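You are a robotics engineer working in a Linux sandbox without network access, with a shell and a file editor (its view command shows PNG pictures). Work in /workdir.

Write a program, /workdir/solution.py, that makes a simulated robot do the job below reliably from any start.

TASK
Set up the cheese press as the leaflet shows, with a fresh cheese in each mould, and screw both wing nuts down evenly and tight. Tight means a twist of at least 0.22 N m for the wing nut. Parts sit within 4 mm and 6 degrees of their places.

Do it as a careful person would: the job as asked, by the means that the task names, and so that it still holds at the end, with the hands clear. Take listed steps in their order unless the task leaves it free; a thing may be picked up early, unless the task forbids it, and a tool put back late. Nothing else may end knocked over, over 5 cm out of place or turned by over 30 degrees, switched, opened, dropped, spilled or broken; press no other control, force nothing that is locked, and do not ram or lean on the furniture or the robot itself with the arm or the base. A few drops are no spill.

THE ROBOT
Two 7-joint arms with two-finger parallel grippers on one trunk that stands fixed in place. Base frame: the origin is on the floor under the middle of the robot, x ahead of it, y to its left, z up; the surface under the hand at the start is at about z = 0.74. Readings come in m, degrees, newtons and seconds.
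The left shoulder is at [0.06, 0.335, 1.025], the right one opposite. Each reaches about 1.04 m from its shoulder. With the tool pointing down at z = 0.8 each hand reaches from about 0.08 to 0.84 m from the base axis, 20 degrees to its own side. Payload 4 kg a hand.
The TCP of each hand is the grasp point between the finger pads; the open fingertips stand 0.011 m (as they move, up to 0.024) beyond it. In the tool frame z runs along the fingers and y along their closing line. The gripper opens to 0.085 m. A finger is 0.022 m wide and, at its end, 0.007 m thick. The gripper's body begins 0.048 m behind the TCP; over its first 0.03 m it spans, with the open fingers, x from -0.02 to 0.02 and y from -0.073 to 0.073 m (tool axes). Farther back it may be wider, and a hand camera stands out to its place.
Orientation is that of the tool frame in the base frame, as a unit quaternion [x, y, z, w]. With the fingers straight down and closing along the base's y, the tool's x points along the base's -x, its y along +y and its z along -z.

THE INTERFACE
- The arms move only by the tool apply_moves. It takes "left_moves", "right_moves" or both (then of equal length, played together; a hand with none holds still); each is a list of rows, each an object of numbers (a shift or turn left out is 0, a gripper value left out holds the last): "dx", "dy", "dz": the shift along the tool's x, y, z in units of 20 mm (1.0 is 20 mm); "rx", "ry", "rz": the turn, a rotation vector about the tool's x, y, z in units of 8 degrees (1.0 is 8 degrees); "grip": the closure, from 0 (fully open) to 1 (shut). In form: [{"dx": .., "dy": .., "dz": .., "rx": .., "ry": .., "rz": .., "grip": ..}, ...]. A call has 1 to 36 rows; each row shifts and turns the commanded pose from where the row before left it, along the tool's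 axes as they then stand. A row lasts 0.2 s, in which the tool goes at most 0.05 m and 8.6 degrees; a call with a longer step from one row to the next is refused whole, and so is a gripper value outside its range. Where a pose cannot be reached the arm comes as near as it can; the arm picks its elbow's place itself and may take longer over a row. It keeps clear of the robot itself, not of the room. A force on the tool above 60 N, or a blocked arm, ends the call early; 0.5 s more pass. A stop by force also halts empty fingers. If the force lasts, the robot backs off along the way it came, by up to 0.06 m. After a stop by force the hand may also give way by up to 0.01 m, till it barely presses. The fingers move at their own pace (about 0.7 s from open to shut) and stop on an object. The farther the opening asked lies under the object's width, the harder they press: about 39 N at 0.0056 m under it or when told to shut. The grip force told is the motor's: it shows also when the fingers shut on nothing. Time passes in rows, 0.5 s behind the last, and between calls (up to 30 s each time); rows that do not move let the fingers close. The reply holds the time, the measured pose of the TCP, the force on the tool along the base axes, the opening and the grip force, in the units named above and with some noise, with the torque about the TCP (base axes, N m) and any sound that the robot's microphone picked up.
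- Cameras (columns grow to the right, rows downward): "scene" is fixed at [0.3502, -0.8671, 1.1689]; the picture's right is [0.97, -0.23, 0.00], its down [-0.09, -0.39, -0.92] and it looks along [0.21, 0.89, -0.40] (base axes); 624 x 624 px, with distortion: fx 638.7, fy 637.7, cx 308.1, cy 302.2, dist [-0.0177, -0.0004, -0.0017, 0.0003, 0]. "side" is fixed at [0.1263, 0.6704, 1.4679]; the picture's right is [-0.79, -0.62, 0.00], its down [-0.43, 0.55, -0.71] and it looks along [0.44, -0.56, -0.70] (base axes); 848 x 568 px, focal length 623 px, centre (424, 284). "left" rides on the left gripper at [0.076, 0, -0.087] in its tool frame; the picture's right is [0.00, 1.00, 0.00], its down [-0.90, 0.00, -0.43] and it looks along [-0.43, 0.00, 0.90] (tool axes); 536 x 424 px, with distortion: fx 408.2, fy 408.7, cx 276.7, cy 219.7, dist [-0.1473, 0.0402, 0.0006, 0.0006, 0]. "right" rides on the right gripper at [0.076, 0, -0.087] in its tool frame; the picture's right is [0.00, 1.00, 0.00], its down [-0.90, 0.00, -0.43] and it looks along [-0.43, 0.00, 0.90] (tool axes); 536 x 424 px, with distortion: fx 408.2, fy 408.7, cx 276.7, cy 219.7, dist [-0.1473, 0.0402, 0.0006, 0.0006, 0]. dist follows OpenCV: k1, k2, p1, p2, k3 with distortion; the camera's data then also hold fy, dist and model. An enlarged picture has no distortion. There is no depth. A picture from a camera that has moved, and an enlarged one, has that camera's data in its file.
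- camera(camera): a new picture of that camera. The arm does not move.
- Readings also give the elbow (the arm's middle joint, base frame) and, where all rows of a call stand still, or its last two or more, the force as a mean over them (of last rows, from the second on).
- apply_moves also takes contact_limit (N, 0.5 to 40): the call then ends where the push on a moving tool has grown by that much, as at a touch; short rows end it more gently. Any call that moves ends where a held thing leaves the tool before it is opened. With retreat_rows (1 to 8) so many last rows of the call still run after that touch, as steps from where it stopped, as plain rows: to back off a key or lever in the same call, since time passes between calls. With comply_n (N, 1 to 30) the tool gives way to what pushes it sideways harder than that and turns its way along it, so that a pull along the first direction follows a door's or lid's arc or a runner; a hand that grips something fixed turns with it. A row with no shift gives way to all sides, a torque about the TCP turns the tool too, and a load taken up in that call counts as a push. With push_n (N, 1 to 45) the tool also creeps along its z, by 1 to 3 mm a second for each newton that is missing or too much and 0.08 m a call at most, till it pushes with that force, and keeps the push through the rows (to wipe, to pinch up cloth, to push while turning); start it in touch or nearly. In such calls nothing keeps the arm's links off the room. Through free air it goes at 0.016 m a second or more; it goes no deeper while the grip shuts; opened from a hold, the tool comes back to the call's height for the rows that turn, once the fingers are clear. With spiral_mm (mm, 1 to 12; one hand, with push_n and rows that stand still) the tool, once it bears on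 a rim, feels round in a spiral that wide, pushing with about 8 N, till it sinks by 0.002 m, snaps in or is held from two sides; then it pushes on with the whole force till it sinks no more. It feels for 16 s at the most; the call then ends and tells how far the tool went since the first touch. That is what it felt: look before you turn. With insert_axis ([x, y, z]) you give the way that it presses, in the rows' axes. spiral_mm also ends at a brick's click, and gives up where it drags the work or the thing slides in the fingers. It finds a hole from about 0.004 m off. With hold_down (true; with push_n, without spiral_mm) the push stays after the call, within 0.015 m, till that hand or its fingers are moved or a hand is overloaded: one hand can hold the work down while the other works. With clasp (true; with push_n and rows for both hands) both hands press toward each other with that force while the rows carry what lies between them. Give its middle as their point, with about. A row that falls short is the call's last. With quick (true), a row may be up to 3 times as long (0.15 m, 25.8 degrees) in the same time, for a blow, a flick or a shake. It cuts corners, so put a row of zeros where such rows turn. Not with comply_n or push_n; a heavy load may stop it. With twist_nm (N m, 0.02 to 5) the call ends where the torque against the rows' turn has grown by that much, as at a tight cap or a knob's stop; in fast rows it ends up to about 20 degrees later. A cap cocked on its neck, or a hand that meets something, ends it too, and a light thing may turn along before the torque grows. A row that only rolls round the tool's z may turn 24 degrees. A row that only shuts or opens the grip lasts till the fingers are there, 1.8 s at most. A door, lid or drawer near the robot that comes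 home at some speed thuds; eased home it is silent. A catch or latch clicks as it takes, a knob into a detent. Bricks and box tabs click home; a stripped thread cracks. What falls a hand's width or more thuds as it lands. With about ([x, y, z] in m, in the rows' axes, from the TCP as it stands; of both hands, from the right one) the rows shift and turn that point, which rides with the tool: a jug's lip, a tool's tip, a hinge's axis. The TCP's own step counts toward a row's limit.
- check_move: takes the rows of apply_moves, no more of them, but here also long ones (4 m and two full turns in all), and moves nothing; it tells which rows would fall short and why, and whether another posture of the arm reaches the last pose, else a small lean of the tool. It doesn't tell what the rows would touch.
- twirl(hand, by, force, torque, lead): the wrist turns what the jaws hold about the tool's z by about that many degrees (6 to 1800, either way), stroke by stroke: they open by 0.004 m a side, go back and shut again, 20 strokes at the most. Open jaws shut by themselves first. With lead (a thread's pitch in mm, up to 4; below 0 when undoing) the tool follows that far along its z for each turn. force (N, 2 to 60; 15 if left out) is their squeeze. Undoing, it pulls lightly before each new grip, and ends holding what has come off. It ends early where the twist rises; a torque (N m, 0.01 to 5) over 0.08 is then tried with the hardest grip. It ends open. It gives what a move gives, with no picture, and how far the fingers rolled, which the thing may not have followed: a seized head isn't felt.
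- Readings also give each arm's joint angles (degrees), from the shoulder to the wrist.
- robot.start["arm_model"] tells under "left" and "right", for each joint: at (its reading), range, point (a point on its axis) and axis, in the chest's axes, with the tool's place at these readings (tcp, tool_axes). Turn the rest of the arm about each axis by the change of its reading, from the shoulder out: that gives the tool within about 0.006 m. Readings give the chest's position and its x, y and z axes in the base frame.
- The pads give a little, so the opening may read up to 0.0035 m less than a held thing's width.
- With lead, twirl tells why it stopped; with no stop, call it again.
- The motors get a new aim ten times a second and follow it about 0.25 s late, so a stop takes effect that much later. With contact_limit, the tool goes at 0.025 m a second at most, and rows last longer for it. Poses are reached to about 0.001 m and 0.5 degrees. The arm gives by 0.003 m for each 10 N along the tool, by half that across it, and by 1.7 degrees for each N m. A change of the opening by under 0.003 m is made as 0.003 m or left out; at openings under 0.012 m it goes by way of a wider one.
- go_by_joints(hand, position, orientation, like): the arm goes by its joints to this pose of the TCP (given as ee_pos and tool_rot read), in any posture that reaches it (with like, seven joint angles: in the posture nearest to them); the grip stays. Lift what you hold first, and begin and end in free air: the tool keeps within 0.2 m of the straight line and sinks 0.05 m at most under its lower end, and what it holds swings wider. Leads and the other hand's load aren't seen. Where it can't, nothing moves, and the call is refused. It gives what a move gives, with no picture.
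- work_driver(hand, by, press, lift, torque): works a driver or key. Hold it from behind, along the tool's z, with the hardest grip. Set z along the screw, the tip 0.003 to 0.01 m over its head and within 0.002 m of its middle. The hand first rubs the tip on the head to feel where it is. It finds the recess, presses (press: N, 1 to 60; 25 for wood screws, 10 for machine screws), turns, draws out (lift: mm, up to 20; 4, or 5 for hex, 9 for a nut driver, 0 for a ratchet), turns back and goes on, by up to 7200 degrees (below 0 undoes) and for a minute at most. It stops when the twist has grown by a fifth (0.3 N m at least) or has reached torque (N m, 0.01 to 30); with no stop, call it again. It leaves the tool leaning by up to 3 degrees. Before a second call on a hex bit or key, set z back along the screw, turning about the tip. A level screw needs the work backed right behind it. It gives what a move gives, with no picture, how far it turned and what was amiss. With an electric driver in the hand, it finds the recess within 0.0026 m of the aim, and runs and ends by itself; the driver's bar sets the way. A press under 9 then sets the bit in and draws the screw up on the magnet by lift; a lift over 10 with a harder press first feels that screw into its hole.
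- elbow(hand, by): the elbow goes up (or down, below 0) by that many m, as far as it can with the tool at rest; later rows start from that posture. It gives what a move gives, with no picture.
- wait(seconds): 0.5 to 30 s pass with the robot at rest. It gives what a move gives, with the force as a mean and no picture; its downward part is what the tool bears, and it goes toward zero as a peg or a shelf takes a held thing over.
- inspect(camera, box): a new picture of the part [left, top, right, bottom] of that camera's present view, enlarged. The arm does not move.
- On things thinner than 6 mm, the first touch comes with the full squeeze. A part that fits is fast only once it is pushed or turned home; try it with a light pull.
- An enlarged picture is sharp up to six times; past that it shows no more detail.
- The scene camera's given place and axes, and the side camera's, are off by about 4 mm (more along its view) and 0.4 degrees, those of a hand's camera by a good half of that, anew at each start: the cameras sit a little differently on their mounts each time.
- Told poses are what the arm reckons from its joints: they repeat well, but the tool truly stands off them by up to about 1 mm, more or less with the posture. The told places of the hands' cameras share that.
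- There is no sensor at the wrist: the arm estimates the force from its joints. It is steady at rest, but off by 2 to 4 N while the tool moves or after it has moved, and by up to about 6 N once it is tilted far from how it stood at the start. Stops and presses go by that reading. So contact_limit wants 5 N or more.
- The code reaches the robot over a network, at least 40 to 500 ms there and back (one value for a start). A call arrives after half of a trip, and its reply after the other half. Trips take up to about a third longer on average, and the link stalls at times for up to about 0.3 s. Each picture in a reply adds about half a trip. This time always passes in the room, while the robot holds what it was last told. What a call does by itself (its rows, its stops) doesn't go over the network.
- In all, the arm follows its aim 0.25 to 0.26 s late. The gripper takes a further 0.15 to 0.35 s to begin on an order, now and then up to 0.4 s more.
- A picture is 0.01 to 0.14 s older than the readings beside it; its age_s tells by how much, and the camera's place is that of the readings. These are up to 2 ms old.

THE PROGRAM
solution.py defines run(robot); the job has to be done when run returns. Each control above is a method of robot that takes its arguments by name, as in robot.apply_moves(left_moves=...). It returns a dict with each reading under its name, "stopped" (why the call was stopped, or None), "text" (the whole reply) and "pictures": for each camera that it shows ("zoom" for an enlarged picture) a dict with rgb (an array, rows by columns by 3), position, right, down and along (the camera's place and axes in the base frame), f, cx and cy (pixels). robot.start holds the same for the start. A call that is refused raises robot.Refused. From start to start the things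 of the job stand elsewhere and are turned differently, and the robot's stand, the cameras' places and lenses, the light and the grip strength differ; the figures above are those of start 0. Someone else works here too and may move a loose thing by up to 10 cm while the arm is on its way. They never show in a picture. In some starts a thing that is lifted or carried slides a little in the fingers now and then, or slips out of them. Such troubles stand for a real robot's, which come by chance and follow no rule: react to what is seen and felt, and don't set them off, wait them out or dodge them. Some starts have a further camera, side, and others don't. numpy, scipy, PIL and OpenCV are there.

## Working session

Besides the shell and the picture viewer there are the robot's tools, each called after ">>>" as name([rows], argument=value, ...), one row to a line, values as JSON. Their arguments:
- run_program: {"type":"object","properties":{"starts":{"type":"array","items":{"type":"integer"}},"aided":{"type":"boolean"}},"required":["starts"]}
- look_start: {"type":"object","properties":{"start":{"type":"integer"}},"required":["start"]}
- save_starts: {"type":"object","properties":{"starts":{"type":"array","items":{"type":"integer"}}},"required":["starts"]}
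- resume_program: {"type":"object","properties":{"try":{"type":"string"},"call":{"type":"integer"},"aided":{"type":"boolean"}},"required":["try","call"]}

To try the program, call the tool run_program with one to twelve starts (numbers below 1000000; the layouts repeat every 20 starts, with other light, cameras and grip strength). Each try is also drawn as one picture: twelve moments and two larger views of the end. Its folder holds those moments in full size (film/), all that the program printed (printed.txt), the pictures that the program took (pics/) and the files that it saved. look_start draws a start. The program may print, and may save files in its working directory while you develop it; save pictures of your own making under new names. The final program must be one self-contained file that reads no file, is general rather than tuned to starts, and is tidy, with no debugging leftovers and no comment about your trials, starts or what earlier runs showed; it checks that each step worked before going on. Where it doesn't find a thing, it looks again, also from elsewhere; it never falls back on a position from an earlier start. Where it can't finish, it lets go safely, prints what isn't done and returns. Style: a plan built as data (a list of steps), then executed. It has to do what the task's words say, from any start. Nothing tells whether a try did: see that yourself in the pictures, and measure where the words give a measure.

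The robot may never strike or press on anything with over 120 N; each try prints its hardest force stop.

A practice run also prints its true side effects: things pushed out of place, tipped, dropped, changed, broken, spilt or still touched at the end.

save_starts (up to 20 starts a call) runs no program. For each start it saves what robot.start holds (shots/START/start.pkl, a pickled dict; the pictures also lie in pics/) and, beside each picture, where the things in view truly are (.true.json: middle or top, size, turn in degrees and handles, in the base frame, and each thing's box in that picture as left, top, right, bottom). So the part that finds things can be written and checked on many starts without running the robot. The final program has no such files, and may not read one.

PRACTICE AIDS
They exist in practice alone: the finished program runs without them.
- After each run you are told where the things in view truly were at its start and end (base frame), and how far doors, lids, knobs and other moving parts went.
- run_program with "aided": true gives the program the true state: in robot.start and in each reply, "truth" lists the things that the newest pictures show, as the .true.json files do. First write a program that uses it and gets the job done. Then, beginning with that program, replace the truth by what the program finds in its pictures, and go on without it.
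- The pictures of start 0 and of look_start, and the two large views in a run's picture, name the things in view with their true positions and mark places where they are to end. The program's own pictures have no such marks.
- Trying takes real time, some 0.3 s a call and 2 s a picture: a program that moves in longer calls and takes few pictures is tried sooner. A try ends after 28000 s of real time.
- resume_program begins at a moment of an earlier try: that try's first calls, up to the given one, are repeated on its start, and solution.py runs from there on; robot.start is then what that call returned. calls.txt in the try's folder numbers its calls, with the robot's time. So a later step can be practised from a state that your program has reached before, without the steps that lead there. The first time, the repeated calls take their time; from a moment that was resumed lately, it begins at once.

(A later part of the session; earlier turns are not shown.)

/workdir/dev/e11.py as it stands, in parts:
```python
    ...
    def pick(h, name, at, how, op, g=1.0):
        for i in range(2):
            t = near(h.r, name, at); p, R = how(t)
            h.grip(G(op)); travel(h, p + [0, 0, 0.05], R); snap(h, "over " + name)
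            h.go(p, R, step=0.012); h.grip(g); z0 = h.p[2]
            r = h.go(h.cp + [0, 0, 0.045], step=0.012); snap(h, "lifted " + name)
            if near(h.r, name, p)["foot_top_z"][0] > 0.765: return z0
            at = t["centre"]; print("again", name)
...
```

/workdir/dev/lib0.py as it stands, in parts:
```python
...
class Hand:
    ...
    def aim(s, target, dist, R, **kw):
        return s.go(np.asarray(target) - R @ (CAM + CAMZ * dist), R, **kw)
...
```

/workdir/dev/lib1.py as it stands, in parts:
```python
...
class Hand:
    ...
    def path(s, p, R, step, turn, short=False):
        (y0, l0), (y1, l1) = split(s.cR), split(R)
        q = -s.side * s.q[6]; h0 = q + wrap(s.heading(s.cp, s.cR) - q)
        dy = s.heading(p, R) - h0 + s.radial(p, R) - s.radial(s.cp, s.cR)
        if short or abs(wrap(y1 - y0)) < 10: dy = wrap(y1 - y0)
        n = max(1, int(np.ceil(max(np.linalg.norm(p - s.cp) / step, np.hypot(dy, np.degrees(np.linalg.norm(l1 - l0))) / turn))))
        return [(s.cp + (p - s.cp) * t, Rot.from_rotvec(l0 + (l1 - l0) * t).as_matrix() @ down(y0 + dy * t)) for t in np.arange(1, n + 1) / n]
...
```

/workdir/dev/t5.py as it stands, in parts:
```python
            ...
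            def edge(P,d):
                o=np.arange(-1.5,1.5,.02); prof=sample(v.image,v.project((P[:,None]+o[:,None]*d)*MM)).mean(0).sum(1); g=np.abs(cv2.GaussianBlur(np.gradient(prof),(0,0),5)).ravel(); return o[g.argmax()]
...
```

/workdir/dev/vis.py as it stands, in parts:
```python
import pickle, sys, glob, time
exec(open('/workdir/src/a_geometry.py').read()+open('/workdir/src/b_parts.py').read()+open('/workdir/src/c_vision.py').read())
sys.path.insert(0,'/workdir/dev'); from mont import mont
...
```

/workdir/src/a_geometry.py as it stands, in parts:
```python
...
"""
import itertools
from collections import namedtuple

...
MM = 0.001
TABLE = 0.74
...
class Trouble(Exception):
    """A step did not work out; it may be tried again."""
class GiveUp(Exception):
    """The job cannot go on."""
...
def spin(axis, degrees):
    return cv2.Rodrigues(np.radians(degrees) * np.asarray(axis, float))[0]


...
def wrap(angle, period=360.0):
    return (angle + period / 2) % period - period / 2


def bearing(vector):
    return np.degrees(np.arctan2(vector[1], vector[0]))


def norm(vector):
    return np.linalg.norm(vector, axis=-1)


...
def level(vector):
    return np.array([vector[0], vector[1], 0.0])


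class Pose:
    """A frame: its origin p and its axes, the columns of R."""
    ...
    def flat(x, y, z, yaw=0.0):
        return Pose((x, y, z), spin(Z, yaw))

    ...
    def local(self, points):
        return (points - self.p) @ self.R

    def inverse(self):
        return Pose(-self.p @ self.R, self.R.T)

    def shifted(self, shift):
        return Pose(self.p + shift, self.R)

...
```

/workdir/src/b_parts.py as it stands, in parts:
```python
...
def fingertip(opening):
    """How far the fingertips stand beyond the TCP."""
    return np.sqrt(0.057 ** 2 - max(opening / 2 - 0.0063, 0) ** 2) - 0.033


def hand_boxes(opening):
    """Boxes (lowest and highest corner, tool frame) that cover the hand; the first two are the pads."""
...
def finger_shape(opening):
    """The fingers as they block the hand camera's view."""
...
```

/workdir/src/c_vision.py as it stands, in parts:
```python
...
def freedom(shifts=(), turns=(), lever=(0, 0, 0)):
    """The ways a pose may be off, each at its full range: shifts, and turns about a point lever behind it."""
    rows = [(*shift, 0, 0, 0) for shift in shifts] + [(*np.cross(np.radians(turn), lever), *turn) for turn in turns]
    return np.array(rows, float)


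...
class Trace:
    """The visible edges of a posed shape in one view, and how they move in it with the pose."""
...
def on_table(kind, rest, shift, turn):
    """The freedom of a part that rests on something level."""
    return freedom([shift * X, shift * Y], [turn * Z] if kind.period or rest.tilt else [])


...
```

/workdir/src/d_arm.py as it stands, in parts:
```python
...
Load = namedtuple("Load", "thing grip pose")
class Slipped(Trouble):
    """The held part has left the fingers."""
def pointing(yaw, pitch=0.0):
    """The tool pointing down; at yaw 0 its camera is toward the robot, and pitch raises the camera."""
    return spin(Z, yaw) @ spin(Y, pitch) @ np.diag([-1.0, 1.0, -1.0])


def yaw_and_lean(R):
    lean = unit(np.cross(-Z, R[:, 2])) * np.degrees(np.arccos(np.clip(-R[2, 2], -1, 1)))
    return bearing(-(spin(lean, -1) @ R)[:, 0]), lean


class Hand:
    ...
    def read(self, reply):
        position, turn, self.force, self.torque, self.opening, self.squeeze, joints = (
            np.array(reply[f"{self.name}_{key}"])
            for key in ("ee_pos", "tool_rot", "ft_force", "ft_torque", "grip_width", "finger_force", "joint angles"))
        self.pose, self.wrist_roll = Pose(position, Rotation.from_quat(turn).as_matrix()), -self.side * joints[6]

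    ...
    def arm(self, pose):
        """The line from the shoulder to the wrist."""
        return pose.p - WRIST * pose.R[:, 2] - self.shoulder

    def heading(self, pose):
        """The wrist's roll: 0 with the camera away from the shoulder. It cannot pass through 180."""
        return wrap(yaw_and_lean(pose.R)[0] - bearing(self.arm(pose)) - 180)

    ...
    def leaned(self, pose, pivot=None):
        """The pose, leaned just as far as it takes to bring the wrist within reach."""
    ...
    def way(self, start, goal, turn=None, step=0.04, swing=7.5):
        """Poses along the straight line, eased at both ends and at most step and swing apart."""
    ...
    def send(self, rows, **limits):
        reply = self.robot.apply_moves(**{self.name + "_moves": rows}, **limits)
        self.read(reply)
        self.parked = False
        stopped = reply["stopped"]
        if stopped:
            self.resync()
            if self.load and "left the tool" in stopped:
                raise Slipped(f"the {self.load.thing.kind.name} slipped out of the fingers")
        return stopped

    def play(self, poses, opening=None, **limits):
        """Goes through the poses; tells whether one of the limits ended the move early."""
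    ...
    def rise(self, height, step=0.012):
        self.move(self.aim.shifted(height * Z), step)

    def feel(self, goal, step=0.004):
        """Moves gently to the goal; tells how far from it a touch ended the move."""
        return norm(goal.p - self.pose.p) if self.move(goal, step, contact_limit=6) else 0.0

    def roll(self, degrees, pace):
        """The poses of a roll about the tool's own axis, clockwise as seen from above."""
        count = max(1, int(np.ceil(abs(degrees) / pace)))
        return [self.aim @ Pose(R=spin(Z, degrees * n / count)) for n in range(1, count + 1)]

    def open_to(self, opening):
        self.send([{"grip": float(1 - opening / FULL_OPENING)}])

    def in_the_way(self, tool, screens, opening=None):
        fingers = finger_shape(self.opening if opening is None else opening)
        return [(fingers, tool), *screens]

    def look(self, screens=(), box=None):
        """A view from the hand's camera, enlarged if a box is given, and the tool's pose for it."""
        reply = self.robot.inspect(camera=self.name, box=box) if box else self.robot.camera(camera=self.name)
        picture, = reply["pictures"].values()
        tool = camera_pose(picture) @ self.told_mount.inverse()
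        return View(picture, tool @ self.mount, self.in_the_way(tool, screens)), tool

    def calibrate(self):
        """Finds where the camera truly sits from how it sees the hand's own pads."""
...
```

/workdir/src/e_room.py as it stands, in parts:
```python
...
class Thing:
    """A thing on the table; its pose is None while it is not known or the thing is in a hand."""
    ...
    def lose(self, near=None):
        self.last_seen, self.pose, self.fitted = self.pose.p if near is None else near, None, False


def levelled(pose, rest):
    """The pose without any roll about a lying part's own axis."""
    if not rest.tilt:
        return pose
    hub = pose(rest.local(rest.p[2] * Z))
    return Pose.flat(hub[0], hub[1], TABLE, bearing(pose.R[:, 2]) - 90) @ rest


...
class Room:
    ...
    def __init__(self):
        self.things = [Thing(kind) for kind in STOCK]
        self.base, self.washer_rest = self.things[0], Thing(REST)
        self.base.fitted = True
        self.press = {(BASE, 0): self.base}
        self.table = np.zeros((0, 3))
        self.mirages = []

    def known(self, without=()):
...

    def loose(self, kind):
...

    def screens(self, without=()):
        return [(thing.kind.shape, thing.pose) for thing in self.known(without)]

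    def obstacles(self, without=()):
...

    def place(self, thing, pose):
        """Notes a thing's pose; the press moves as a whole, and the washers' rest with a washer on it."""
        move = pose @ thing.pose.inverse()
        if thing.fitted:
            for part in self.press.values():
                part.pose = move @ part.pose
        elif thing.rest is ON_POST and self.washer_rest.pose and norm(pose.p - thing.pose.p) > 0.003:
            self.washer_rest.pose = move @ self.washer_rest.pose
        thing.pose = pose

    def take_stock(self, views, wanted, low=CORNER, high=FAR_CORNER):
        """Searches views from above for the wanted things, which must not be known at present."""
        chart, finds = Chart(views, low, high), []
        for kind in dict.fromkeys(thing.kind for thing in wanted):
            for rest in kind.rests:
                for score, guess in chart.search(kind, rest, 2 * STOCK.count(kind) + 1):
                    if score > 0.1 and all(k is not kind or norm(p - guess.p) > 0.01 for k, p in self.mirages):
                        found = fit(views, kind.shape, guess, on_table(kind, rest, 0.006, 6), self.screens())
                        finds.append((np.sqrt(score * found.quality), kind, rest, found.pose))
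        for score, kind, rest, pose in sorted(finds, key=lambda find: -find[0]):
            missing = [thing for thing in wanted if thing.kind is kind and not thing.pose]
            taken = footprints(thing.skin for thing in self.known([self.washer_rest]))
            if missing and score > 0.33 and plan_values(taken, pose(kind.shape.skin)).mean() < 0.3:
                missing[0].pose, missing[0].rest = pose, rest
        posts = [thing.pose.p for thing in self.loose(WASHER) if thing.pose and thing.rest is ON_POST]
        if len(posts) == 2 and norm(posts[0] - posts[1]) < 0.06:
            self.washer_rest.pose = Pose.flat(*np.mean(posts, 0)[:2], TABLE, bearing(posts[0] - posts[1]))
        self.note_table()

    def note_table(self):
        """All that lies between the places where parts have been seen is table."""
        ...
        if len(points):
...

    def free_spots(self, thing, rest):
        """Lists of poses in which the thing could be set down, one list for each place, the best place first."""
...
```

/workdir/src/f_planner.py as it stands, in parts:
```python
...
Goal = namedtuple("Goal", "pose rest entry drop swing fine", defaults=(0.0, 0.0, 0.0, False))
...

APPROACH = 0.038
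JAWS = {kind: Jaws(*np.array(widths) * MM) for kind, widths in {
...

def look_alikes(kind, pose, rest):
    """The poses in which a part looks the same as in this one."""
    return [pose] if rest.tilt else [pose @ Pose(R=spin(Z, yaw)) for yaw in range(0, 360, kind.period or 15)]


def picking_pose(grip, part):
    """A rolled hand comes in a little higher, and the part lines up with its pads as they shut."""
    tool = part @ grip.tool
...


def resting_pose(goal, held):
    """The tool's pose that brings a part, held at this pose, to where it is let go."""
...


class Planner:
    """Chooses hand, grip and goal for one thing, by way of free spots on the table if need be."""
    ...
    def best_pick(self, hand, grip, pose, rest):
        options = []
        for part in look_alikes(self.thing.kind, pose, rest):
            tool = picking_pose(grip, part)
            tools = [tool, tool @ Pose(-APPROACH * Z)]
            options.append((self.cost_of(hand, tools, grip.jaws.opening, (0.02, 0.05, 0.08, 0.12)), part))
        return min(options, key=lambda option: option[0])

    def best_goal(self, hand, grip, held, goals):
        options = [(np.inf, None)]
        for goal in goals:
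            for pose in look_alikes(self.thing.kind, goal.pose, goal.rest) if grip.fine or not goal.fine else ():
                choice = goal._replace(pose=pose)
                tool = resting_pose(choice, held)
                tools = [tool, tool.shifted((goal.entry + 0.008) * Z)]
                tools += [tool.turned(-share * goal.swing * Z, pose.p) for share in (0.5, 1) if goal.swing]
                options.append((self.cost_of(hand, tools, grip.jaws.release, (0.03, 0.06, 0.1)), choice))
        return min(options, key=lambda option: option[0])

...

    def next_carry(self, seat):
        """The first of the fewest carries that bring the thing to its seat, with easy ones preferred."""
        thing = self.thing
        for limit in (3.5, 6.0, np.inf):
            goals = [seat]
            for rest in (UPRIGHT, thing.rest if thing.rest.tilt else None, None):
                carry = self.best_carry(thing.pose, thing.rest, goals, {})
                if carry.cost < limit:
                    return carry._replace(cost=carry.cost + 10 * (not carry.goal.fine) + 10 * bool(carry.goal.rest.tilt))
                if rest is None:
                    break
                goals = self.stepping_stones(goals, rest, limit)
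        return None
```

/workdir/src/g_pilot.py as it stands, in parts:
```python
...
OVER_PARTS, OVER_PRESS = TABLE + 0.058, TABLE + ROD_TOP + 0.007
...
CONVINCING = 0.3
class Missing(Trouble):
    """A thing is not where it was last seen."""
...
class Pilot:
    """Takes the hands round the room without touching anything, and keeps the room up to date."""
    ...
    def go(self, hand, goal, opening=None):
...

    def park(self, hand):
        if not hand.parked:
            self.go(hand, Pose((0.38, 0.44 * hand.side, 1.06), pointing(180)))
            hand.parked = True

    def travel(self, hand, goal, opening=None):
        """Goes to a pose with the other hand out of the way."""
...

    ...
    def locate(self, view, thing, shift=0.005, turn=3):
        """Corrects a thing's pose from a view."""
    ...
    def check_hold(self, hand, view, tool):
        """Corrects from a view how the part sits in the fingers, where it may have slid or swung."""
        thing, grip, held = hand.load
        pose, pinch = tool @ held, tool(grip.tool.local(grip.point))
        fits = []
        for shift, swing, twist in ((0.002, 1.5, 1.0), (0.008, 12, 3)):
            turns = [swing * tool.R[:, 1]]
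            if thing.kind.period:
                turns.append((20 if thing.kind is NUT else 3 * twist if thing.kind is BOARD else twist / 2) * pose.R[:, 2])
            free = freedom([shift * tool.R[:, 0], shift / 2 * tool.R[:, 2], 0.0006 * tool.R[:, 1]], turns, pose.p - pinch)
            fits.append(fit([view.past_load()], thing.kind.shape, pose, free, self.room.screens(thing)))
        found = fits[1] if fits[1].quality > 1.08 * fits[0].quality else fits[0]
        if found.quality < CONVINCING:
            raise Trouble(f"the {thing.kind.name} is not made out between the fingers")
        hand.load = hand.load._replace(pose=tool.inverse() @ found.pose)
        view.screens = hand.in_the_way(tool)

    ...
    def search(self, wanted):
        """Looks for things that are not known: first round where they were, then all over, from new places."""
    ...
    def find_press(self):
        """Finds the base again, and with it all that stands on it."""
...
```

```bash
cd /workdir && python - <<'EOF'
import re
def sub(path, old, new, count=1):
    s=open(path).read(); assert old in s, (path, old); open(path,'w').write(s.replace(old,new,count))
d='src/d_arm.py'
sub(d,'''            if self.load and "left the tool" in stopped:
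                raise Slipped(f"the {self.load.thing.kind.name} slipped out of the fingers")
        return stopped
''','''        if self.load and ("left the tool" in (stopped or "") or not self.holds(self.load.grip.jaws.width)):
            raise Slipped(f"the {self.load.thing.kind.name} slipped out of the fingers")
        return stopped

    def holds(self, width):
        return max(width - 0.006, width / 3) < self.opening < width + 0.004
''')
sub(d,'''    def feel(self, goal, step=0.004):
        """Moves gently to the goal; tells how far from it a touch ended the move."""
        return norm(goal.p - self.pose.p) if self.move(goal, step, contact_limit=6) else 0.0
''','''    def feel(self, goal, limit=6):
        """Comes down onto the goal, gently at the end; tells how far from it a touch ended the move."""
        height = max(0, self.aim.p[2] - goal.p[2])
        poses = [self.aim, goal.shifted(height * Z), goal.shifted(min(height, 0.009) * Z), goal]
        ways = [self.way(a, b, step=step) for a, b, step in zip(poses, poses[1:], (0.005, 0.005, 0.002))]
        return norm(goal.p - self.pose.p) if self.play(sum(ways, []), contact_limit=limit) else 0.0
''')
sub(d,'''    def in_the_way(self, tool, screens, opening=None):
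        fingers = finger_shape(self.opening if opening is None else opening)
        return [(fingers, tool), *screens]

    def look(self, screens=(), box=None):''','''    def clearance(self, tool, obstacles, floor, opening=None):
        """The room that the hand and its load have to spare at a pose."""
        gaps = obstacles.gaps(tool, hand_boxes(opening or self.opening), floor) - BOX_MARGINS
        if self.load:
            gaps = np.r_[gaps, obstacles.gaps(tool @ self.load.pose, self.load.thing.kind.shape.bounds[None], floor)]
        return gaps.min()

    def in_the_way(self, tool, opening=None):
        """What blocks the camera's view: the fingers, and the load if there is one."""
        screens = [(finger_shape(opening or self.opening), tool)]
        return screens + [(self.load.thing.kind.shape, tool @ self.load.pose)] if self.load else screens

    def look(self, box=None):''')
sub(d,'self.in_the_way(tool, screens)), tool','self.in_the_way(tool)), tool')
e='src/e_room.py'
sub(e,'''        self.press = {(BASE, 0): self.base}
''','''        self.press = [self.base]
''')
sub(e,'''    def screens(self, without=()):
        return [(thing.kind.shape, thing.pose) for thing in self.known(without)]
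''','''    def nearest(self, kind, point):
        return min((part for part in self.press if part.kind is kind), key=lambda part: norm(part.pose.p - point))

    def part(self, kind, side):
        """The press's part of this kind on the left (1) or right (-1)."""
        return self.nearest(kind, self.base.pose(side * ROD * X))

    def screens(self, target=None):
        """What may hide the target; the base does not hide its own rods."""
        without = [target, self.base] if target and target.kind is ROD_END else [target]
        return [(thing.kind.shape, thing.pose) for thing in self.known(without)]
''')
sub(e,'''    def place(self, thing, pose):
        """Notes a thing's pose; the press moves as a whole, and the washers' rest with a washer on it."""
        move = pose @ thing.pose.inverse()
        if thing.fitted:
            for part in self.press.values():
''','''    def add_rods(self):
        self.base.pose = likest(BASE, self.base.pose, Pose(R=spin(Z, 90)))
        for side in (-1, 1):
            self.add_to_press(Thing(ROD_END, self.base.pose @ Pose((side * ROD, 0, ROD_TOP))))

    def add_to_press(self, thing):
        thing.fitted = True
        self.press.append(thing)

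    def place(self, thing, pose):
        """Notes a thing's pose; the press moves as a whole, and the washers' rest with a washer on it."""
        move = Pose(pose.p - thing.pose.p) if thing.kind is NUT else pose @ thing.pose.inverse()
        if thing.fitted:
            for part in self.press:
''')
sub(e,'''        self.base.fitted = True
        self.press = [self.base]
''','''        self.press = []
        self.add_to_press(self.base)
''')
sub(e,'''all(k is not kind or norm(p - guess.p) > 0.01 for k, p in self.mirages):''','''sum(k is kind and norm(p - guess.p) < 0.01 for k, p in self.mirages) < 2:''')
sub(e,'''def levelled(pose, rest):
    """The pose without any roll about a lying part's own axis."""
    if not rest.tilt:
        return pose
''','''def look_alikes(kind, pose, rest=UPRIGHT):
    """The poses in which a part looks the same as in this one."""
    return [pose] if rest.tilt else [pose @ Pose(R=spin(Z, yaw)) for yaw in range(0, 360, kind.period or 15)]


def likest(kind, pose, model):
    return min(look_alikes(kind, pose), key=lambda alike: abs(wrap(alike.yaw - model.yaw)))


def levelled(pose, rest):
    """The pose without any lean, or without any roll about its own axis for a part that lies."""
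    if not rest.tilt:
        return Pose.flat(*pose.p, pose.yaw)
''')
f='src/f_planner.py'
sub(f,'''def look_alikes(kind, pose, rest):
    """The poses in which a part looks the same as in this one."""
    return [pose] if rest.tilt else [pose @ Pose(R=spin(Z, yaw)) for yaw in range(0, 360, kind.period or 15)]


''','')
sub(f,'tools = [tool, tool @ Pose(-APPROACH * Z)]','tools = [tool, tool.shifted(APPROACH * Z)]')
sub(f,'APPROACH = 0.038','APPROACH, HOVER = 0.035, 0.008')
sub(f,'(goal.entry + 0.008)','(goal.entry + HOVER)')
sub(f,'''    def next_carry(self, seat):''','''    def spot_for_load(self, hand):
        """A free spot on the table on which the hand can put what it holds."""
        for rest in sorted(set(self.thing.kind.rests) - {ON_POST}, key=lambda rest: rest.tilt):
            options = [self.best_goal(hand, hand.load.grip, hand.load.pose, [Goal(pose, rest) for pose in poses])
                       for poses in self.room.free_spots(self.thing, rest)[:40]]
            ranked = [(cost + 0.03 * rank, goal) for rank, (cost, goal) in enumerate(options) if cost < np.inf]
            if ranked:
                return min(ranked, key=lambda option: option[0])[1]
        raise GiveUp(f"there is no room to put the {self.thing.kind.name} down")

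    def next_carry(self, seat):''')
g='src/g_pilot.py'
sub(g,'''        pose, pinch = tool @ held, tool(grip.tool.local(grip.point))
        fits = []
''','''        pose, pinch = tool @ held, tool(grip.tool.local(grip.point))
        view.screens, fits = view.screens[:1], []
''')
sub(g,'[view.past_load()]','[view]')
EOF
cat > src/h_job.py <<'EOF'


# -------------------------------------------------------------------------------------- the job

# Where a part belongs: on which side, at which place in which part's frame, and by which parts it is aimed.
Seat = namedtuple("Seat", "kind side support at guides entry drop swing")

FORK, FORK_HEIGHT, FORK_PLAY, FORK_LEAD = 0.022, 0.007, 35.8, 12.0
WRIST_SWEEP = 135
TIGHT = 0.22


class Job:
    """The steps of the job. After a Trouble, each can be taken up again from the state that it left."""

    def __init__(self, robot):
        self.pilot = Pilot(robot)
        self.room, self.hands = self.pilot.room, self.pilot.hands
        self.failures, self.misses = [], 0

    def planner(self, thing):
        return Planner(self.room, self.hands, thing, self.failures)

    def take_stock(self):
        for hand in self.hands:
            hand.rise(max(0, 1.09 - hand.aim.p[2]), 0.03)
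            hand.calibrate()
        missing = self.pilot.search([thing for thing in self.room.things if not thing.pose])
        names = [thing.kind.name for thing in missing if thing.kind is not LEAFLET]
        if names:
            raise GiveUp("nowhere to be seen: " + ", ".join(names))
        self.room.add_rods()

    # ---- picking up

    def choose(self, seat):
        """The next carry toward the seat, for the part of its kind that gets there most easily."""
        parts = self.room.loose(seat.kind)
        if self.pilot.search([thing for thing in parts if not thing.pose]) == parts:
            raise GiveUp(f"a {seat.kind.name} is nowhere to be seen")
        carries = [self.planner(thing).next_carry(self.goal_of(seat)) for thing in parts if thing.pose]
        if not any(carries):
            raise GiveUp(f"no hand can get at the {seat.kind.name}")
        return min(filter(None, carries), key=lambda carry: carry.cost)

    def pick_up(self, carry):
        """Takes the part, unless a close look shows it too far off for the grip that was planned."""
        hand, thing, grip, jaws = carry.hand, carry.thing, carry.grip, carry.grip.jaws
        planned, tool = thing.pose, picking_pose(grip, carry.pick)
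        self.failures.append(tool)
        vantage = self.pilot.vantage(hand, tool.shifted(APPROACH * Z), [thing], OVER_PARTS, jaws.opening)
        self.pilot.travel(hand, vantage, jaws.opening)
        self.pilot.locate(hand.look()[0], thing, 0.007, 10)
        part = thing.pose @ planned.inverse() @ carry.pick
        as_planned = norm(part.p - carry.pick.p) < 0.005 and abs(wrap(part.yaw - carry.pick.yaw)) < 8
        if as_planned:
            tool = picking_pose(grip, part)
            self.pilot.come_over(hand, tool)
            if hand.feel(tool, 8) > 0.002:
                raise Trouble(f"the fingers met something on their way to the {thing.kind.name}")
            hand.open_to(jaws.squeeze)
            if not hand.holds(jaws.width):
                width = hand.opening / MM
                hand.open_to(jaws.opening)
                raise Trouble(f"the fingers shut to {width:.1f} mm on the {thing.kind.name}")
            hand.load = Load(thing, grip, grip.tool.inverse().shifted(hand.pose.local(tool.p) * (1, 0, 1)))
            thing.lose()
        self.failures.pop()
        if as_planned:
            hand.rise(APPROACH)
        return as_planned

    # ---- putting down

    def goal_of(self, seat):
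        support = self.room.part(seat.support, seat.side).pose
        return Goal(support @ Pose(seat.at), UPRIGHT, seat.entry, seat.drop, seat.swing, True)

    def line_up(self, hand, goal, seat):
        """Looks at the part and its seat together, from above the rods and then close by, and corrects the goal."""
        turn = self.goal_of(seat).pose.inverse() @ goal.pose
        deep = goal.pose.p[2] + goal.drop + goal.entry < OVER_PRESS - 0.04 and hand.aim.p[2] > 0
        for floor in [OVER_PRESS] * deep + [TABLE]:
            hover = resting_pose(goal, hand.load.pose).shifted((goal.entry + HOVER) * Z)
            guides = [self.room.nearest(kind, hover.p) for kind in seat.guides]
            self.pilot.travel(hand, self.pilot.vantage(hand, hover, guides, floor))
            view, tool = hand.look()
            self.pilot.check_hold(hand, view, tool)
            for guide in guides:
                self.pilot.locate(view, guide)
            goal = goal._replace(pose=self.goal_of(seat).pose @ turn)
        return goal

    def lower(self, hand, goal):
        """Feels the part down into place, and sees on the way that it has not caught on an edge."""
        kind, rest = hand.load.thing.kind, resting_pose(goal, hand.load.pose)
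        self.pilot.come_over(hand, rest)
        for height in [goal.entry - 0.007] * (goal.entry > 0.015) + [0.0]:
            hand.feel(rest.shifted((height - 0.0006) * Z))
            if goal.swing:
                steps = np.linspace(0, -goal.swing, 17)[1:]
                hand.play([hand.aim.turned(step * Z, goal.pose.p) for step in steps], push_n=4)
            view, tool = hand.look()
            self.pilot.check_hold(hand, view, tool)
            above = ((tool @ hand.load.pose)(kind.shape.skin) - goal.pose(kind.shape.skin))[:, 2] - goal.drop - height
            if above.max() > (0.002 if goal.swing else 0.003):
                raise Trouble(f"the {kind.name} stays {above.max() / MM:.1f} mm above its place")

    def let_go(self, hand, goal):
        thing, grip, held = hand.load
        pose = hand.pose @ held
        thing.pose = levelled(pose.shifted((goal.pose.p[2] - pose.p[2]) * Z), goal.rest)
        thing.rest, hand.load = goal.rest, None
        hand.open_to(grip.jaws.release)
        hand.rise(0.03)
        return thing

    def set_down(self, hand, goal):
        """Puts the held part on the table."""
        self.failures.append(resting_pose(goal, hand.load.pose))
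        self.pilot.travel(hand, resting_pose(goal, hand.load.pose).shifted((OVER_PARTS - TABLE) * Z))
        self.pilot.check_hold(hand, *hand.look())
        self.lower(hand, goal)
        self.failures.pop()
        self.let_go(hand, goal)

    def confirm(self, hand, thing, seat):
        """Sees that the part which was let go sits in its place, and counts it to the press."""
        self.pilot.travel(hand, self.pilot.vantage(hand, hand.aim, [thing], TABLE))
        view, _ = hand.look()
        free = np.vstack([on_table(thing.kind, UPRIGHT, 0.003, 6), freedom([0.003 * Z])])
        found = fit([view], thing.kind.shape, thing.pose, free, self.room.screens(thing))
        if found.quality < CONVINCING:
            raise Missing(thing)
        off = found.pose.p - self.goal_of(seat).pose.p
        if norm(off[:2]) > 0.004 or off[2] > 0.003:
            thing.pose = found.pose
            raise Trouble(f"the {thing.kind.name} lies {norm(off) / MM:.1f} mm off its place")
        self.pilot.locate(view, thing)
        thing.pose = likest(thing.kind, thing.pose, self.room.base.pose)
        self.room.add_to_press(thing)

    def fit_part(self, seat):
        """Brings a part to its seat, by way of the table if it has to be turned or to change hands."""
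        for _ in range(10):
            hand = next((hand for hand in self.hands if hand.load), None)
            if hand:
                thing, grip, held = hand.load
                _, goal = self.planner(thing).best_goal(hand, grip, held, [self.goal_of(seat)])
                if not goal or self.misses >= 4:
                    goal = self.planner(thing).spot_for_load(hand)
            else:
                carry = self.choose(seat)
                hand, goal, self.misses = carry.hand, carry.goal, 0
                if not self.pick_up(carry):
                    continue
            if not goal.fine:
                self.set_down(hand, goal)
                continue
            self.misses += 1
            goal = self.line_up(hand, goal, seat)
            self.lower(hand, goal)
            return self.confirm(hand, self.let_go(hand, goal), seat)
        raise Trouble(f"the {seat.kind.name} gets no nearer to its place")

    # ---- screwing down

    def fork_pose(self, hand, nut):
        """The nearly shut fingers astride the nut's wings, with room for a long turn of the wrist."""
        hub = nut.pose.p + (FORK_HEIGHT + 0.006) * Z
        poses = [hand.leaned(Pose(hub + (fingertip(FORK) - 0.006) * Z, pointing(nut.pose.yaw - FORK_LEAD + half)), hub)
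                 for half in (0, 180)]
        return max(poses, key=lambda pose: (hand.heading(pose) - WRIST_SWEEP) % 360)

    def stroke(self, nut, degrees, pace, twist):
        """Drives the nut round by at most so many degrees; gives the twist that stopped it, or else 0."""
        hand = min(self.hands, key=lambda hand: max(0.68, norm(hand.arm(self.fork_pose(hand, nut)))) + 0.001 * hand.parked)
        self.pilot.travel(hand, self.fork_pose(hand, nut).shifted(0.024 * Z), FORK)
        self.pilot.locate(hand.look()[0], nut, 0.004, 25)
        fork = self.fork_pose(hand, nut)
        if hand.feel(fork) > 0.003:
            raise Trouble("the fingers do not get astride the wing nut")
        slack = FORK_PLAY - FORK_LEAD
        degrees = min(degrees, hand.heading(fork) + WRIST_SWEEP - slack)
        hand.play(hand.roll(slack - 6, 8))
        free = hand.torque[2]
        stopped = hand.play(hand.roll(degrees + 6, pace), twist_nm=twist)
        loaded = hand.torque[2]
        rolled = wrap(yaw_and_lean(fork.R)[0] - yaw_and_lean(hand.pose.R)[0] - 150) + 150
        turned = max(0, rolled - slack)
        nut.pose = nut.pose.turned(-turned * Z).shifted(-turned / 360 * THREAD_PITCH * Z)
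        eased = hand.roll(-12, 6)
        hand.play(eased + hand.way(eased[-1], eased[-1].shifted(0.024 * Z), step=0.012))
        return loaded - (free + hand.torque[2]) / 2 if stopped else 0.0

    def wind(self, nut, height, pace, twist):
        """Screws the nut down to a height unless the twist stops it first; gives that twist, or else 0."""
        for _ in range(20):
            degrees = (nut.pose.p[2] - height) / THREAD_PITCH * 360
            if degrees < 10:
                return 0.0
            stopping = self.stroke(nut, degrees, pace, twist)
            if stopping:
                return stopping
        raise Trouble("the wing nut does not come down")

    def run_down(self, side):
        """Spins a nut down to just above its washer."""
        height = self.room.part(WASHER, side).pose.p[2] + 0.0042
        if self.wind(self.room.part(NUT, side), height, 20, 0.6):
            raise Trouble("the wing nut met a twist on its way down")

    def tighten(self, pace, twist, rounds):
        """Gives the nuts a quarter turn each by turns, till the twist has stopped both for so many rounds."""
        nuts = [self.room.part(NUT, side) for side in (-1, 1)]
        height, firm = min(nut.pose.p[2] for nut in nuts), 0
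        for _ in range(16):
            height = min(height, max(nut.pose.p[2] for nut in nuts) - THREAD_PITCH / 4)
            twists = [self.wind(nut, min(height, nut.pose.p[2] - THREAD_PITCH / 24), pace, twist) for nut in nuts]
            firm = firm + 1 if min(twists) > twist / 2 else 0
            if firm == rounds:
                return print("twist at the nuts: " + ", ".join(f"{value:.2f} N m" for value in twists))
        raise GiveUp("the wing nuts do not get tight")

    def stand_clear(self):
        for hand in self.hands:
            hand.open_to(FULL_OPENING) if hand.parked else None
            self.pilot.park(hand)

    # ---- when something goes wrong

    def recover(self, trouble):
        """Backs off from the work, and forgets what has turned out wrong."""
        for hand in self.hands:
            if hand.load and isinstance(trouble, Slipped):
                thing, grip, held = hand.load
                thing.lose((hand.pose @ held).p)
                hand.load = None
                hand.open_to(grip.jaws.opening)
            if not hand.parked and not isinstance(trouble, Missing):
                hand.rise(0.04)
        if isinstance(trouble, Missing) and trouble.thing.fitted:
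            self.pilot.find_press()
        elif isinstance(trouble, Missing):
            self.room.mirages.append((trouble.thing.kind, trouble.thing.pose.p))
            trouble.thing.lose()

    def perform(self, step, setbacks):
        trouble = None
        for _ in range(TRIES):
            try:
                if trouble:
                    self.recover(trouble)
                return step.action(self, *step.details)
            except setbacks as setback:
                trouble = setback
                print(f"{step.words}: {trouble}")
        raise GiveUp(f"it went wrong {TRIES} times")

    def put_load_down(self):
        for hand in self.hands:
            if hand.load:
                self.set_down(hand, self.planner(hand.load.thing).spot_for_load(hand))
        self.stand_clear()


# ------------------------------------------------------------------------------------- the plan

Step = namedtuple("Step", "words action details")

TRIES = 12
SIDES = {-1: "right ", 0: "", 1: "left "}


def fittings(kind, sides, support, x, z, entry, guides=None, drop=0, swing=0):
    """The steps that fit a part on each side, with the lengths in millimetres."""
    return [Step(f"fit the {SIDES[side]}{kind.name}", Job.fit_part, [
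        Seat(kind, side, support, (side * x * MM, 0, z * MM), guides or [support], entry * MM, drop * MM, swing)])
        for side in sides]


MIDDLE, BOTH = (0,), (-1, 1)
PLAN = [
    Step("find the parts", Job.take_stock, []),
    *fittings(PAN, MIDDLE, BASE, x=0, z=26, entry=8),
    *fittings(BOARD, MIDDLE, PAN, x=0, z=4, entry=16),
    *fittings(MOULD, BOTH, BOARD, x=46, z=8, entry=5),
    *fittings(CHEESE, BOTH, MOULD, x=0, z=0, entry=27, drop=23),
    *fittings(FOLLOWER, BOTH, MOULD, x=0, z=44, entry=6),
    *fittings(PUSHER, BOTH, FOLLOWER, x=0, z=12, entry=19),
    *fittings(BAR, MIDDLE, BASE, x=0, z=124, entry=34, guides=[BASE, ROD_END]),
    *fittings(WASHER, BOTH, ROD_END, x=0, z=-14, entry=8, drop=6, guides=[BAR, ROD_END]),
    *fittings(NUT, BOTH, ROD_END, x=0, z=-3.4, entry=4, swing=120, guides=[WASHER, ROD_END]),
    *[Step(f"run the {SIDES[side]}wing nut down", Job.run_down, [side]) for side in BOTH],
    Step("draw both nuts snug", Job.tighten, [2.5, 0.3, 1]),
    Step("tighten both nuts", Job.tighten, [0.8, 0.5, 2]),
    Step("take the hands away", Job.stand_clear, []),
]


def run(robot):
    job, setbacks = Job(robot), (Trouble, robot.Refused)
    for number, step in enumerate(PLAN):
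        try:
            job.perform(step, setbacks)
        except GiveUp as reason:
            print(f"Giving up: {reason}. Not done: " + "; ".join(left.words for left in PLAN[number:]))
            with contextlib.suppress(GiveUp):
                job.perform(Step("let go", Job.put_load_down, []), setbacks)
            return
    print("The press is set up and both wing nuts are tight.")
EOF
python - <<'EOF'
def sub(path, old, new, count=1):
    s=open(path).read(); assert old in s, (path, old); open(path,'w').write(s.replace(old,new,count))
sub('/workdir/src/a_geometry.py','import itertools\n','import contextlib\nimport itertools\n')
sub('/workdir/src/g_pilot.py','''    def park(self, hand):''','''    def come_over(self, hand, goal):
        """Goes to stand above a pose, if it is more than a small correction away."""
        if norm(level(goal.p - hand.aim.p)) > 0.006:
            self.go(hand, goal.shifted(max(0, hand.aim.p[2] - goal.p[2]) * Z))

    def park(self, hand):''')
sub('/workdir/src/h_job.py',' and hand.aim.p[2] > 0\n','\n')
EOF
cat > dev/load.py <<'EOF'
import glob, pickle, sys, time, json
exec(compile(''.join(open(f).read() for f in sorted(glob.glob('/workdir/src/*.py'))),'solution','exec'))
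sys.path.insert(0,'/workdir/dev'); from mont import mont
np.set_printoptions(precision=2,suppress=True,linewidth=170)
KIND={'cheese press base':BASE,'whey pan':PAN,'draining board':BOARD,'cheese mould':MOULD,'fresh cheese':CHEESE,'follower':FOLLOWER,'pusher block':PUSHER,'washer':WASHER,'crossbar':BAR,'wing nut':NUT}
def truepose(t):
    P=Pose.flat(*t['centre'][:2],t['foot_top_z'][0],t['yaw'])
    if t['name']=='wing nut' and t['tilt']>45: return Pose.flat(*t['centre'][:2],TABLE,t['yaw']+180)@NUT_LYING
    return P
def draw(view,items,k=2,im=None):
    if im is None: im=cv2.resize(np.clip(view.rgb[:,:,::-1],0,255).astype(np.uint8),None,fx=k,fy=k,interpolation=cv2.INTER_CUBIC)
    for shape,pose,col,*scr in items:
        t=Trace(view,shape,pose,freedom([X]),scr[0] if scr else ())
        for u,v in t.pixels: cv2.circle(im,(int(((u+.5)*k-.5)*16),int(((v+.5)*k-.5)*16)),14,col,-1,cv2.LINE_AA,4)
    return im
EOF
cat > dev/p1.py <<'EOF'
exec(open('/workdir/dev/load.py').read())
class R: pass
for s in map(int,sys.argv[1:]):
    robot=R(); robot.start=pickle.load(open(f'/workdir/shots/{s}/start.pkl','rb'))
    T={}
    for f in glob.glob(f'/workdir/shots/{s}/pics/*.true.json'):
        for t in json.load(open(f))['things']: T[t['name'],tuple(t['centre'])]=t
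    job=Job(robot); room=job.room
    for t in T.values():
        if t['name'] not in KIND: continue
        th=[x for x in room.things if x.kind is KIND[t['name']] and not x.pose][0]; th.pose=truepose(t); th.rest=th.kind.rests[0]
    miss=[t.kind.name for t in room.things if not t.pose and t.kind is not LEAFLET]
    if miss: print(s,'missing',miss); continue
    posts=[t.pose.p for t in room.loose(WASHER)]; room.washer_rest.pose=Pose.flat(*np.mean(posts,0)[:2],TABLE,bearing(posts[0]-posts[1]))
    room.note_table(); room.add_rods(); out=[]; t0=time.time()
    try:
      for step in PLAN:
        if step.action is not Job.fit_part: continue
        seat=step.details[0]
        for n in range(6):
            t1=time.time(); c=job.choose(seat); dt=time.time()-t1; tool=picking_pose(c.grip,c.pick)
            lean=np.degrees(np.arccos(-tool.R[2,2]))
            out.append('%s%s%s:%.1f%s%s'%(c.thing.kind.name[:3] if c.thing.kind not in(PAN,NUT,BOARD) else {PAN:'pan',NUT:'nut',BOARD:'boa'}[c.thing.kind],c.hand.name[0].upper(),'' if c.goal.fine else '~',c.cost%10,'/%d'%round(lean) if lean>1 else '','[%.0fs]'%dt if dt>3 else ''))
            c.thing.pose,c.thing.rest=c.goal.pose,c.goal.rest
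            if c.goal.fine: c.thing.pose=likest(c.thing.kind,c.thing.pose,room.base.pose); room.add_to_press(c.thing); break
        else: out.append('LOOP')
    except GiveUp as e: out.append('GIVEUP '+str(e))
    print(s,'%.0fs'%(time.time()-t0),*out,flush=True)
EOF
python dev/p1.py 0 1 2
```

```text
0 12s panL:0.3 boaR:0.1 mouL:0.1 mouL:0.0 cheL:0.3 cheL:0.3 folL:0.1 folL:0.5/10 pusR:0.0 pusR:0.6/10 croL:2.1/12 wasR:0.5 wasR:1.5/10 nutR~:1.3/50[3s] nutR:0.9 nutR~:0.6 nutL~:1.0/50 nutL:0.3
1 19s panL:0.5 boaR:0.3 mouL:0.1 mouL:0.0 cheL:0.3 cheL:0.6 folL:0.0 folL:0.0 pusL:0.0 pusR:0.2 croR:1.0 wasR:0.5 wasL:0.8 nutR~:0.6[6s] nutL~:1.5/50[4s] nutL:0.3 nutR~:0.7 nutL~:1.1/50 nutL:0.3
2 18s panL:0.3 boaL:0.4 mouL:1.1/10 mouL:1.5/20 cheL:0.4 cheL:0.5 folL:0.2 folL:0.0 pusR:0.0 pusR:0.6 croR:0.5 wasR:0.5 wasR:0.7 nutR~:0.6[5s] nutL~:1.7/50[4s] nutL:0.4 nutR~:2.0/20 nutL~:1.7/50 nutL:0.2
```

```bash
cd /workdir && export OMP_NUM_THREADS=1 && (python dev/p1.py 3 4 5 6 7 8 9 10 11 > /tmp/pa.txt 2>&1 & python dev/p1.py 12 13 14 15 16 17 18 19 > /tmp/pb.txt 2>&1; wait); cat /tmp/pa.txt /tmp/pb.txt
```

```text
3 7s panL:0.3 boaL:0.1 mouL:0.1 mouL:0.0 cheL:0.3 cheL:0.3 folL:0.0 folL:0.0 pusR:0.1 pusL:0.4 croR:1.5/20 wasR:0.5 wasL:1.3/10 nutR~:0.9/50 nutR:0.8 nutR~:0.9/50 nutL:0.6
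4 17s panL:0.3 boaL:0.0 mouL:0.1 mouL:0.6 cheL:0.3 cheL:0.3 folL:0.0 folL:0.0 pusR:0.2 pusL:0.3 croR:1.3 wasR:0.6 wasL:0.7 nutR~:0.6[5s] nutL~:1.5/50[3s] nutL:0.2 nutR~:1.1 nutL~:1.5/50 nutL:0.4
5 17s panL:0.4 boaR:0.0 mouL:0.2 mouL:0.6 cheL:0.4 cheL:0.3 folL:0.2 folL:0.0 pusR:0.0 pusR:0.2 croR:0.6 wasR:0.5 wasR:0.9 nutR~:0.7[5s] nutL~:1.1/50[3s] nutR:1.0 nutR~:1.6/10 nutL~:1.3/50 nutL:0.3
6 19s panL:0.3 boaL:0.0 mouL:0.1 mouL:0.3 cheL:0.3 cheL:0.3 folL:0.0 folL:0.0 pusL:0.3 pusR:1.5/10 croR:1.1 wasR:0.5 wasL:0.8 nutR~:0.6[5s] nutL~:1.1/50[4s] nutL:0.2 nutR~:0.7 nutL~:1.1/50 nutL:0.3
7 9s panL:0.3 boaL:0.2 mouL:0.4/10 mouL:0.0 cheL:0.7/10 cheL:0.3 folL:0.5/10 folL:0.0 pusR:0.9/10 pusL:1.0/10 croR~:1.6/6 croL:1.1 wasR:0.9/10 wasL:1.2/10 GIVEUP no hand can get at the wing nut
8 19s panL:0.4 boaR:0.0 mouL:0.2 mouL:0.4 cheL:0.5 cheL:0.3 folL:0.2 folL:0.2 pusR:0.0 pusR:0.0 croR:0.6 wasR:0.5 wasR:0.7 nutR~:0.9[6s] nutL~:1.1/50[4s] nutR:0.9[3s] nutR~:1.0 nutL~:1.1/50 nutL:0.2
9 7s panL:0.4 boaR:0.3 mouL:0.2 mouR:0.5 cheL:0.4 cheL:1.7/20 folL:0.2 folL:0.0 pusR:0.0 pusR:0.9/10 croR:0.6 wasR:0.5 wasR:0.7 nutR~:1.4/50 nutR:0.7 nutR~:1.9/50 nutL:0.3
10 20s panL:0.3 boaL:0.3 mouL:0.3 mouL:1.1/10 cheL:0.3 cheL:1.1/10 folL:0.1 folL:0.0 pusR:0.3 pusR:1.6/20 croR:0.7 wasR:0.5 wasL:0.9 nutR~:0.7[6s] nutL~:1.5/50[4s] nutL:0.3 nutR~:0.8 nutL~:1.6/50 nutL:0.2
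11 18s panL:0.6 boaL:0.1 mouL:0.2 mouL:0.3 cheL:0.3 cheL:0.3 folL:0.0 folL:0.0 pusR:0.1 pusL:0.4 croR:1.5/20 wasR:0.5 wasL:0.9 nutR~:0.6[5s] nutL~:1.5/50[3s] nutL:0.3 nutR~:0.7 nutL~:1.5/50 nutL:0.3
12 14s panL:0.4 boaR:0.0 mouL:0.6/10 mouL:0.0 cheL:0.8/10 cheL:0.3 folL:0.6/10 folR:0.7/10 pusR:0.0 pusR:0.0 croR~:1.6/10 croL:0.9 wasR:0.5 wasR:1.1/10 nutR~:1.0/50[4s] nutR:0.8 nutR~:0.6 nutL~:1.2/50 nutL:0.3
13 18s panL:0.3 boaR:0.1 mouL:0.1 mouL:0.0 cheL:0.3 cheL:0.7/10 folL:0.0 folL:0.0 pusR:0.0 pusR:0.6/10 croR:2.2/12 wasR:0.5 wasL:1.3/10 nutR~:0.6[5s] nutL~:1.2/50[3s] nutL:0.9 nutR~:0.6 nutL~:1.2/50 nutL:0.3
14 17s panL:0.4 boaR:0.0 mouL:0.5 mouL:0.0 cheL:0.9/10 cheL:0.3 folL:0.6/10 folL:0.0 pusR:0.0 pusR:0.1 croR:1.0/6 wasR:0.5 wasR:1.2/10 nutR~:0.6[5s] nutL~:1.2/50[3s] nutR:0.9 nutR~:1.4/20 nutL~:1.1/50 nutL:0.2
15 12s panL:0.3 boaR:0.0 mouL:0.1 mouL:0.0 cheL:0.3 cheL:0.6 folL:0.1 folL:0.0 pusR:0.0 pusR:0.1 croR:0.9 wasR:0.5 wasR:1.2/10 nutR~:1.0/50[4s] nutL:0.7 nutR~:0.6 nutL~:1.4/50 nutL:0.3
16 11s panL:0.3 boaR:0.0 mouL:0.6 mouL:1.0/10 cheL:0.4 cheL:0.3 folL:0.1 folL:0.0 pusR:0.0 pusR:0.1 croR:0.7 wasR:0.5 wasR:0.8 nutR~:0.9/50[3s] nutL:0.5 nutR~:0.7 nutL~:1.5/50 nutL:0.3
17 13s panL:0.3 boaL:0.3 mouL:0.2 mouL:0.5 cheL:0.4 cheL:0.8 folL:0.2 folL:1.9/20 pusR:0.1 pusR:1.1/10 croR:0.6 wasR:0.5 wasR:0.9 nutR~:1.7/50[4s] nutL:0.5 nutR~:1.5/10 nutL~:1.1/50 nutL:0.2
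18 7s panL:0.3 boaL:0.7 mouL:0.4/10 mouL:0.0 cheL:0.7/10 cheL:0.3 folL:0.5/10 folL:0.0 pusR:0.9/20 pusR:1.0/20 croR~:1.0/6 croL:1.4 wasR:1.3/20 wasR:1.9/20 GIVEUP no hand can get at the wing nut
19 13s panL:0.3 boaL:0.1 mouL:0.1 mouL:0.9/10 cheL:0.3 cheL:0.3 folL:0.0 folL:0.0 pusR:0.0 pusL:0.3 croR:0.8 wasR:0.5 wasL:0.9 nutR~:1.7/50[3s] nutL:0.4 nutR~:0.6 nutL~:1.5/50 nutL:0.3
```

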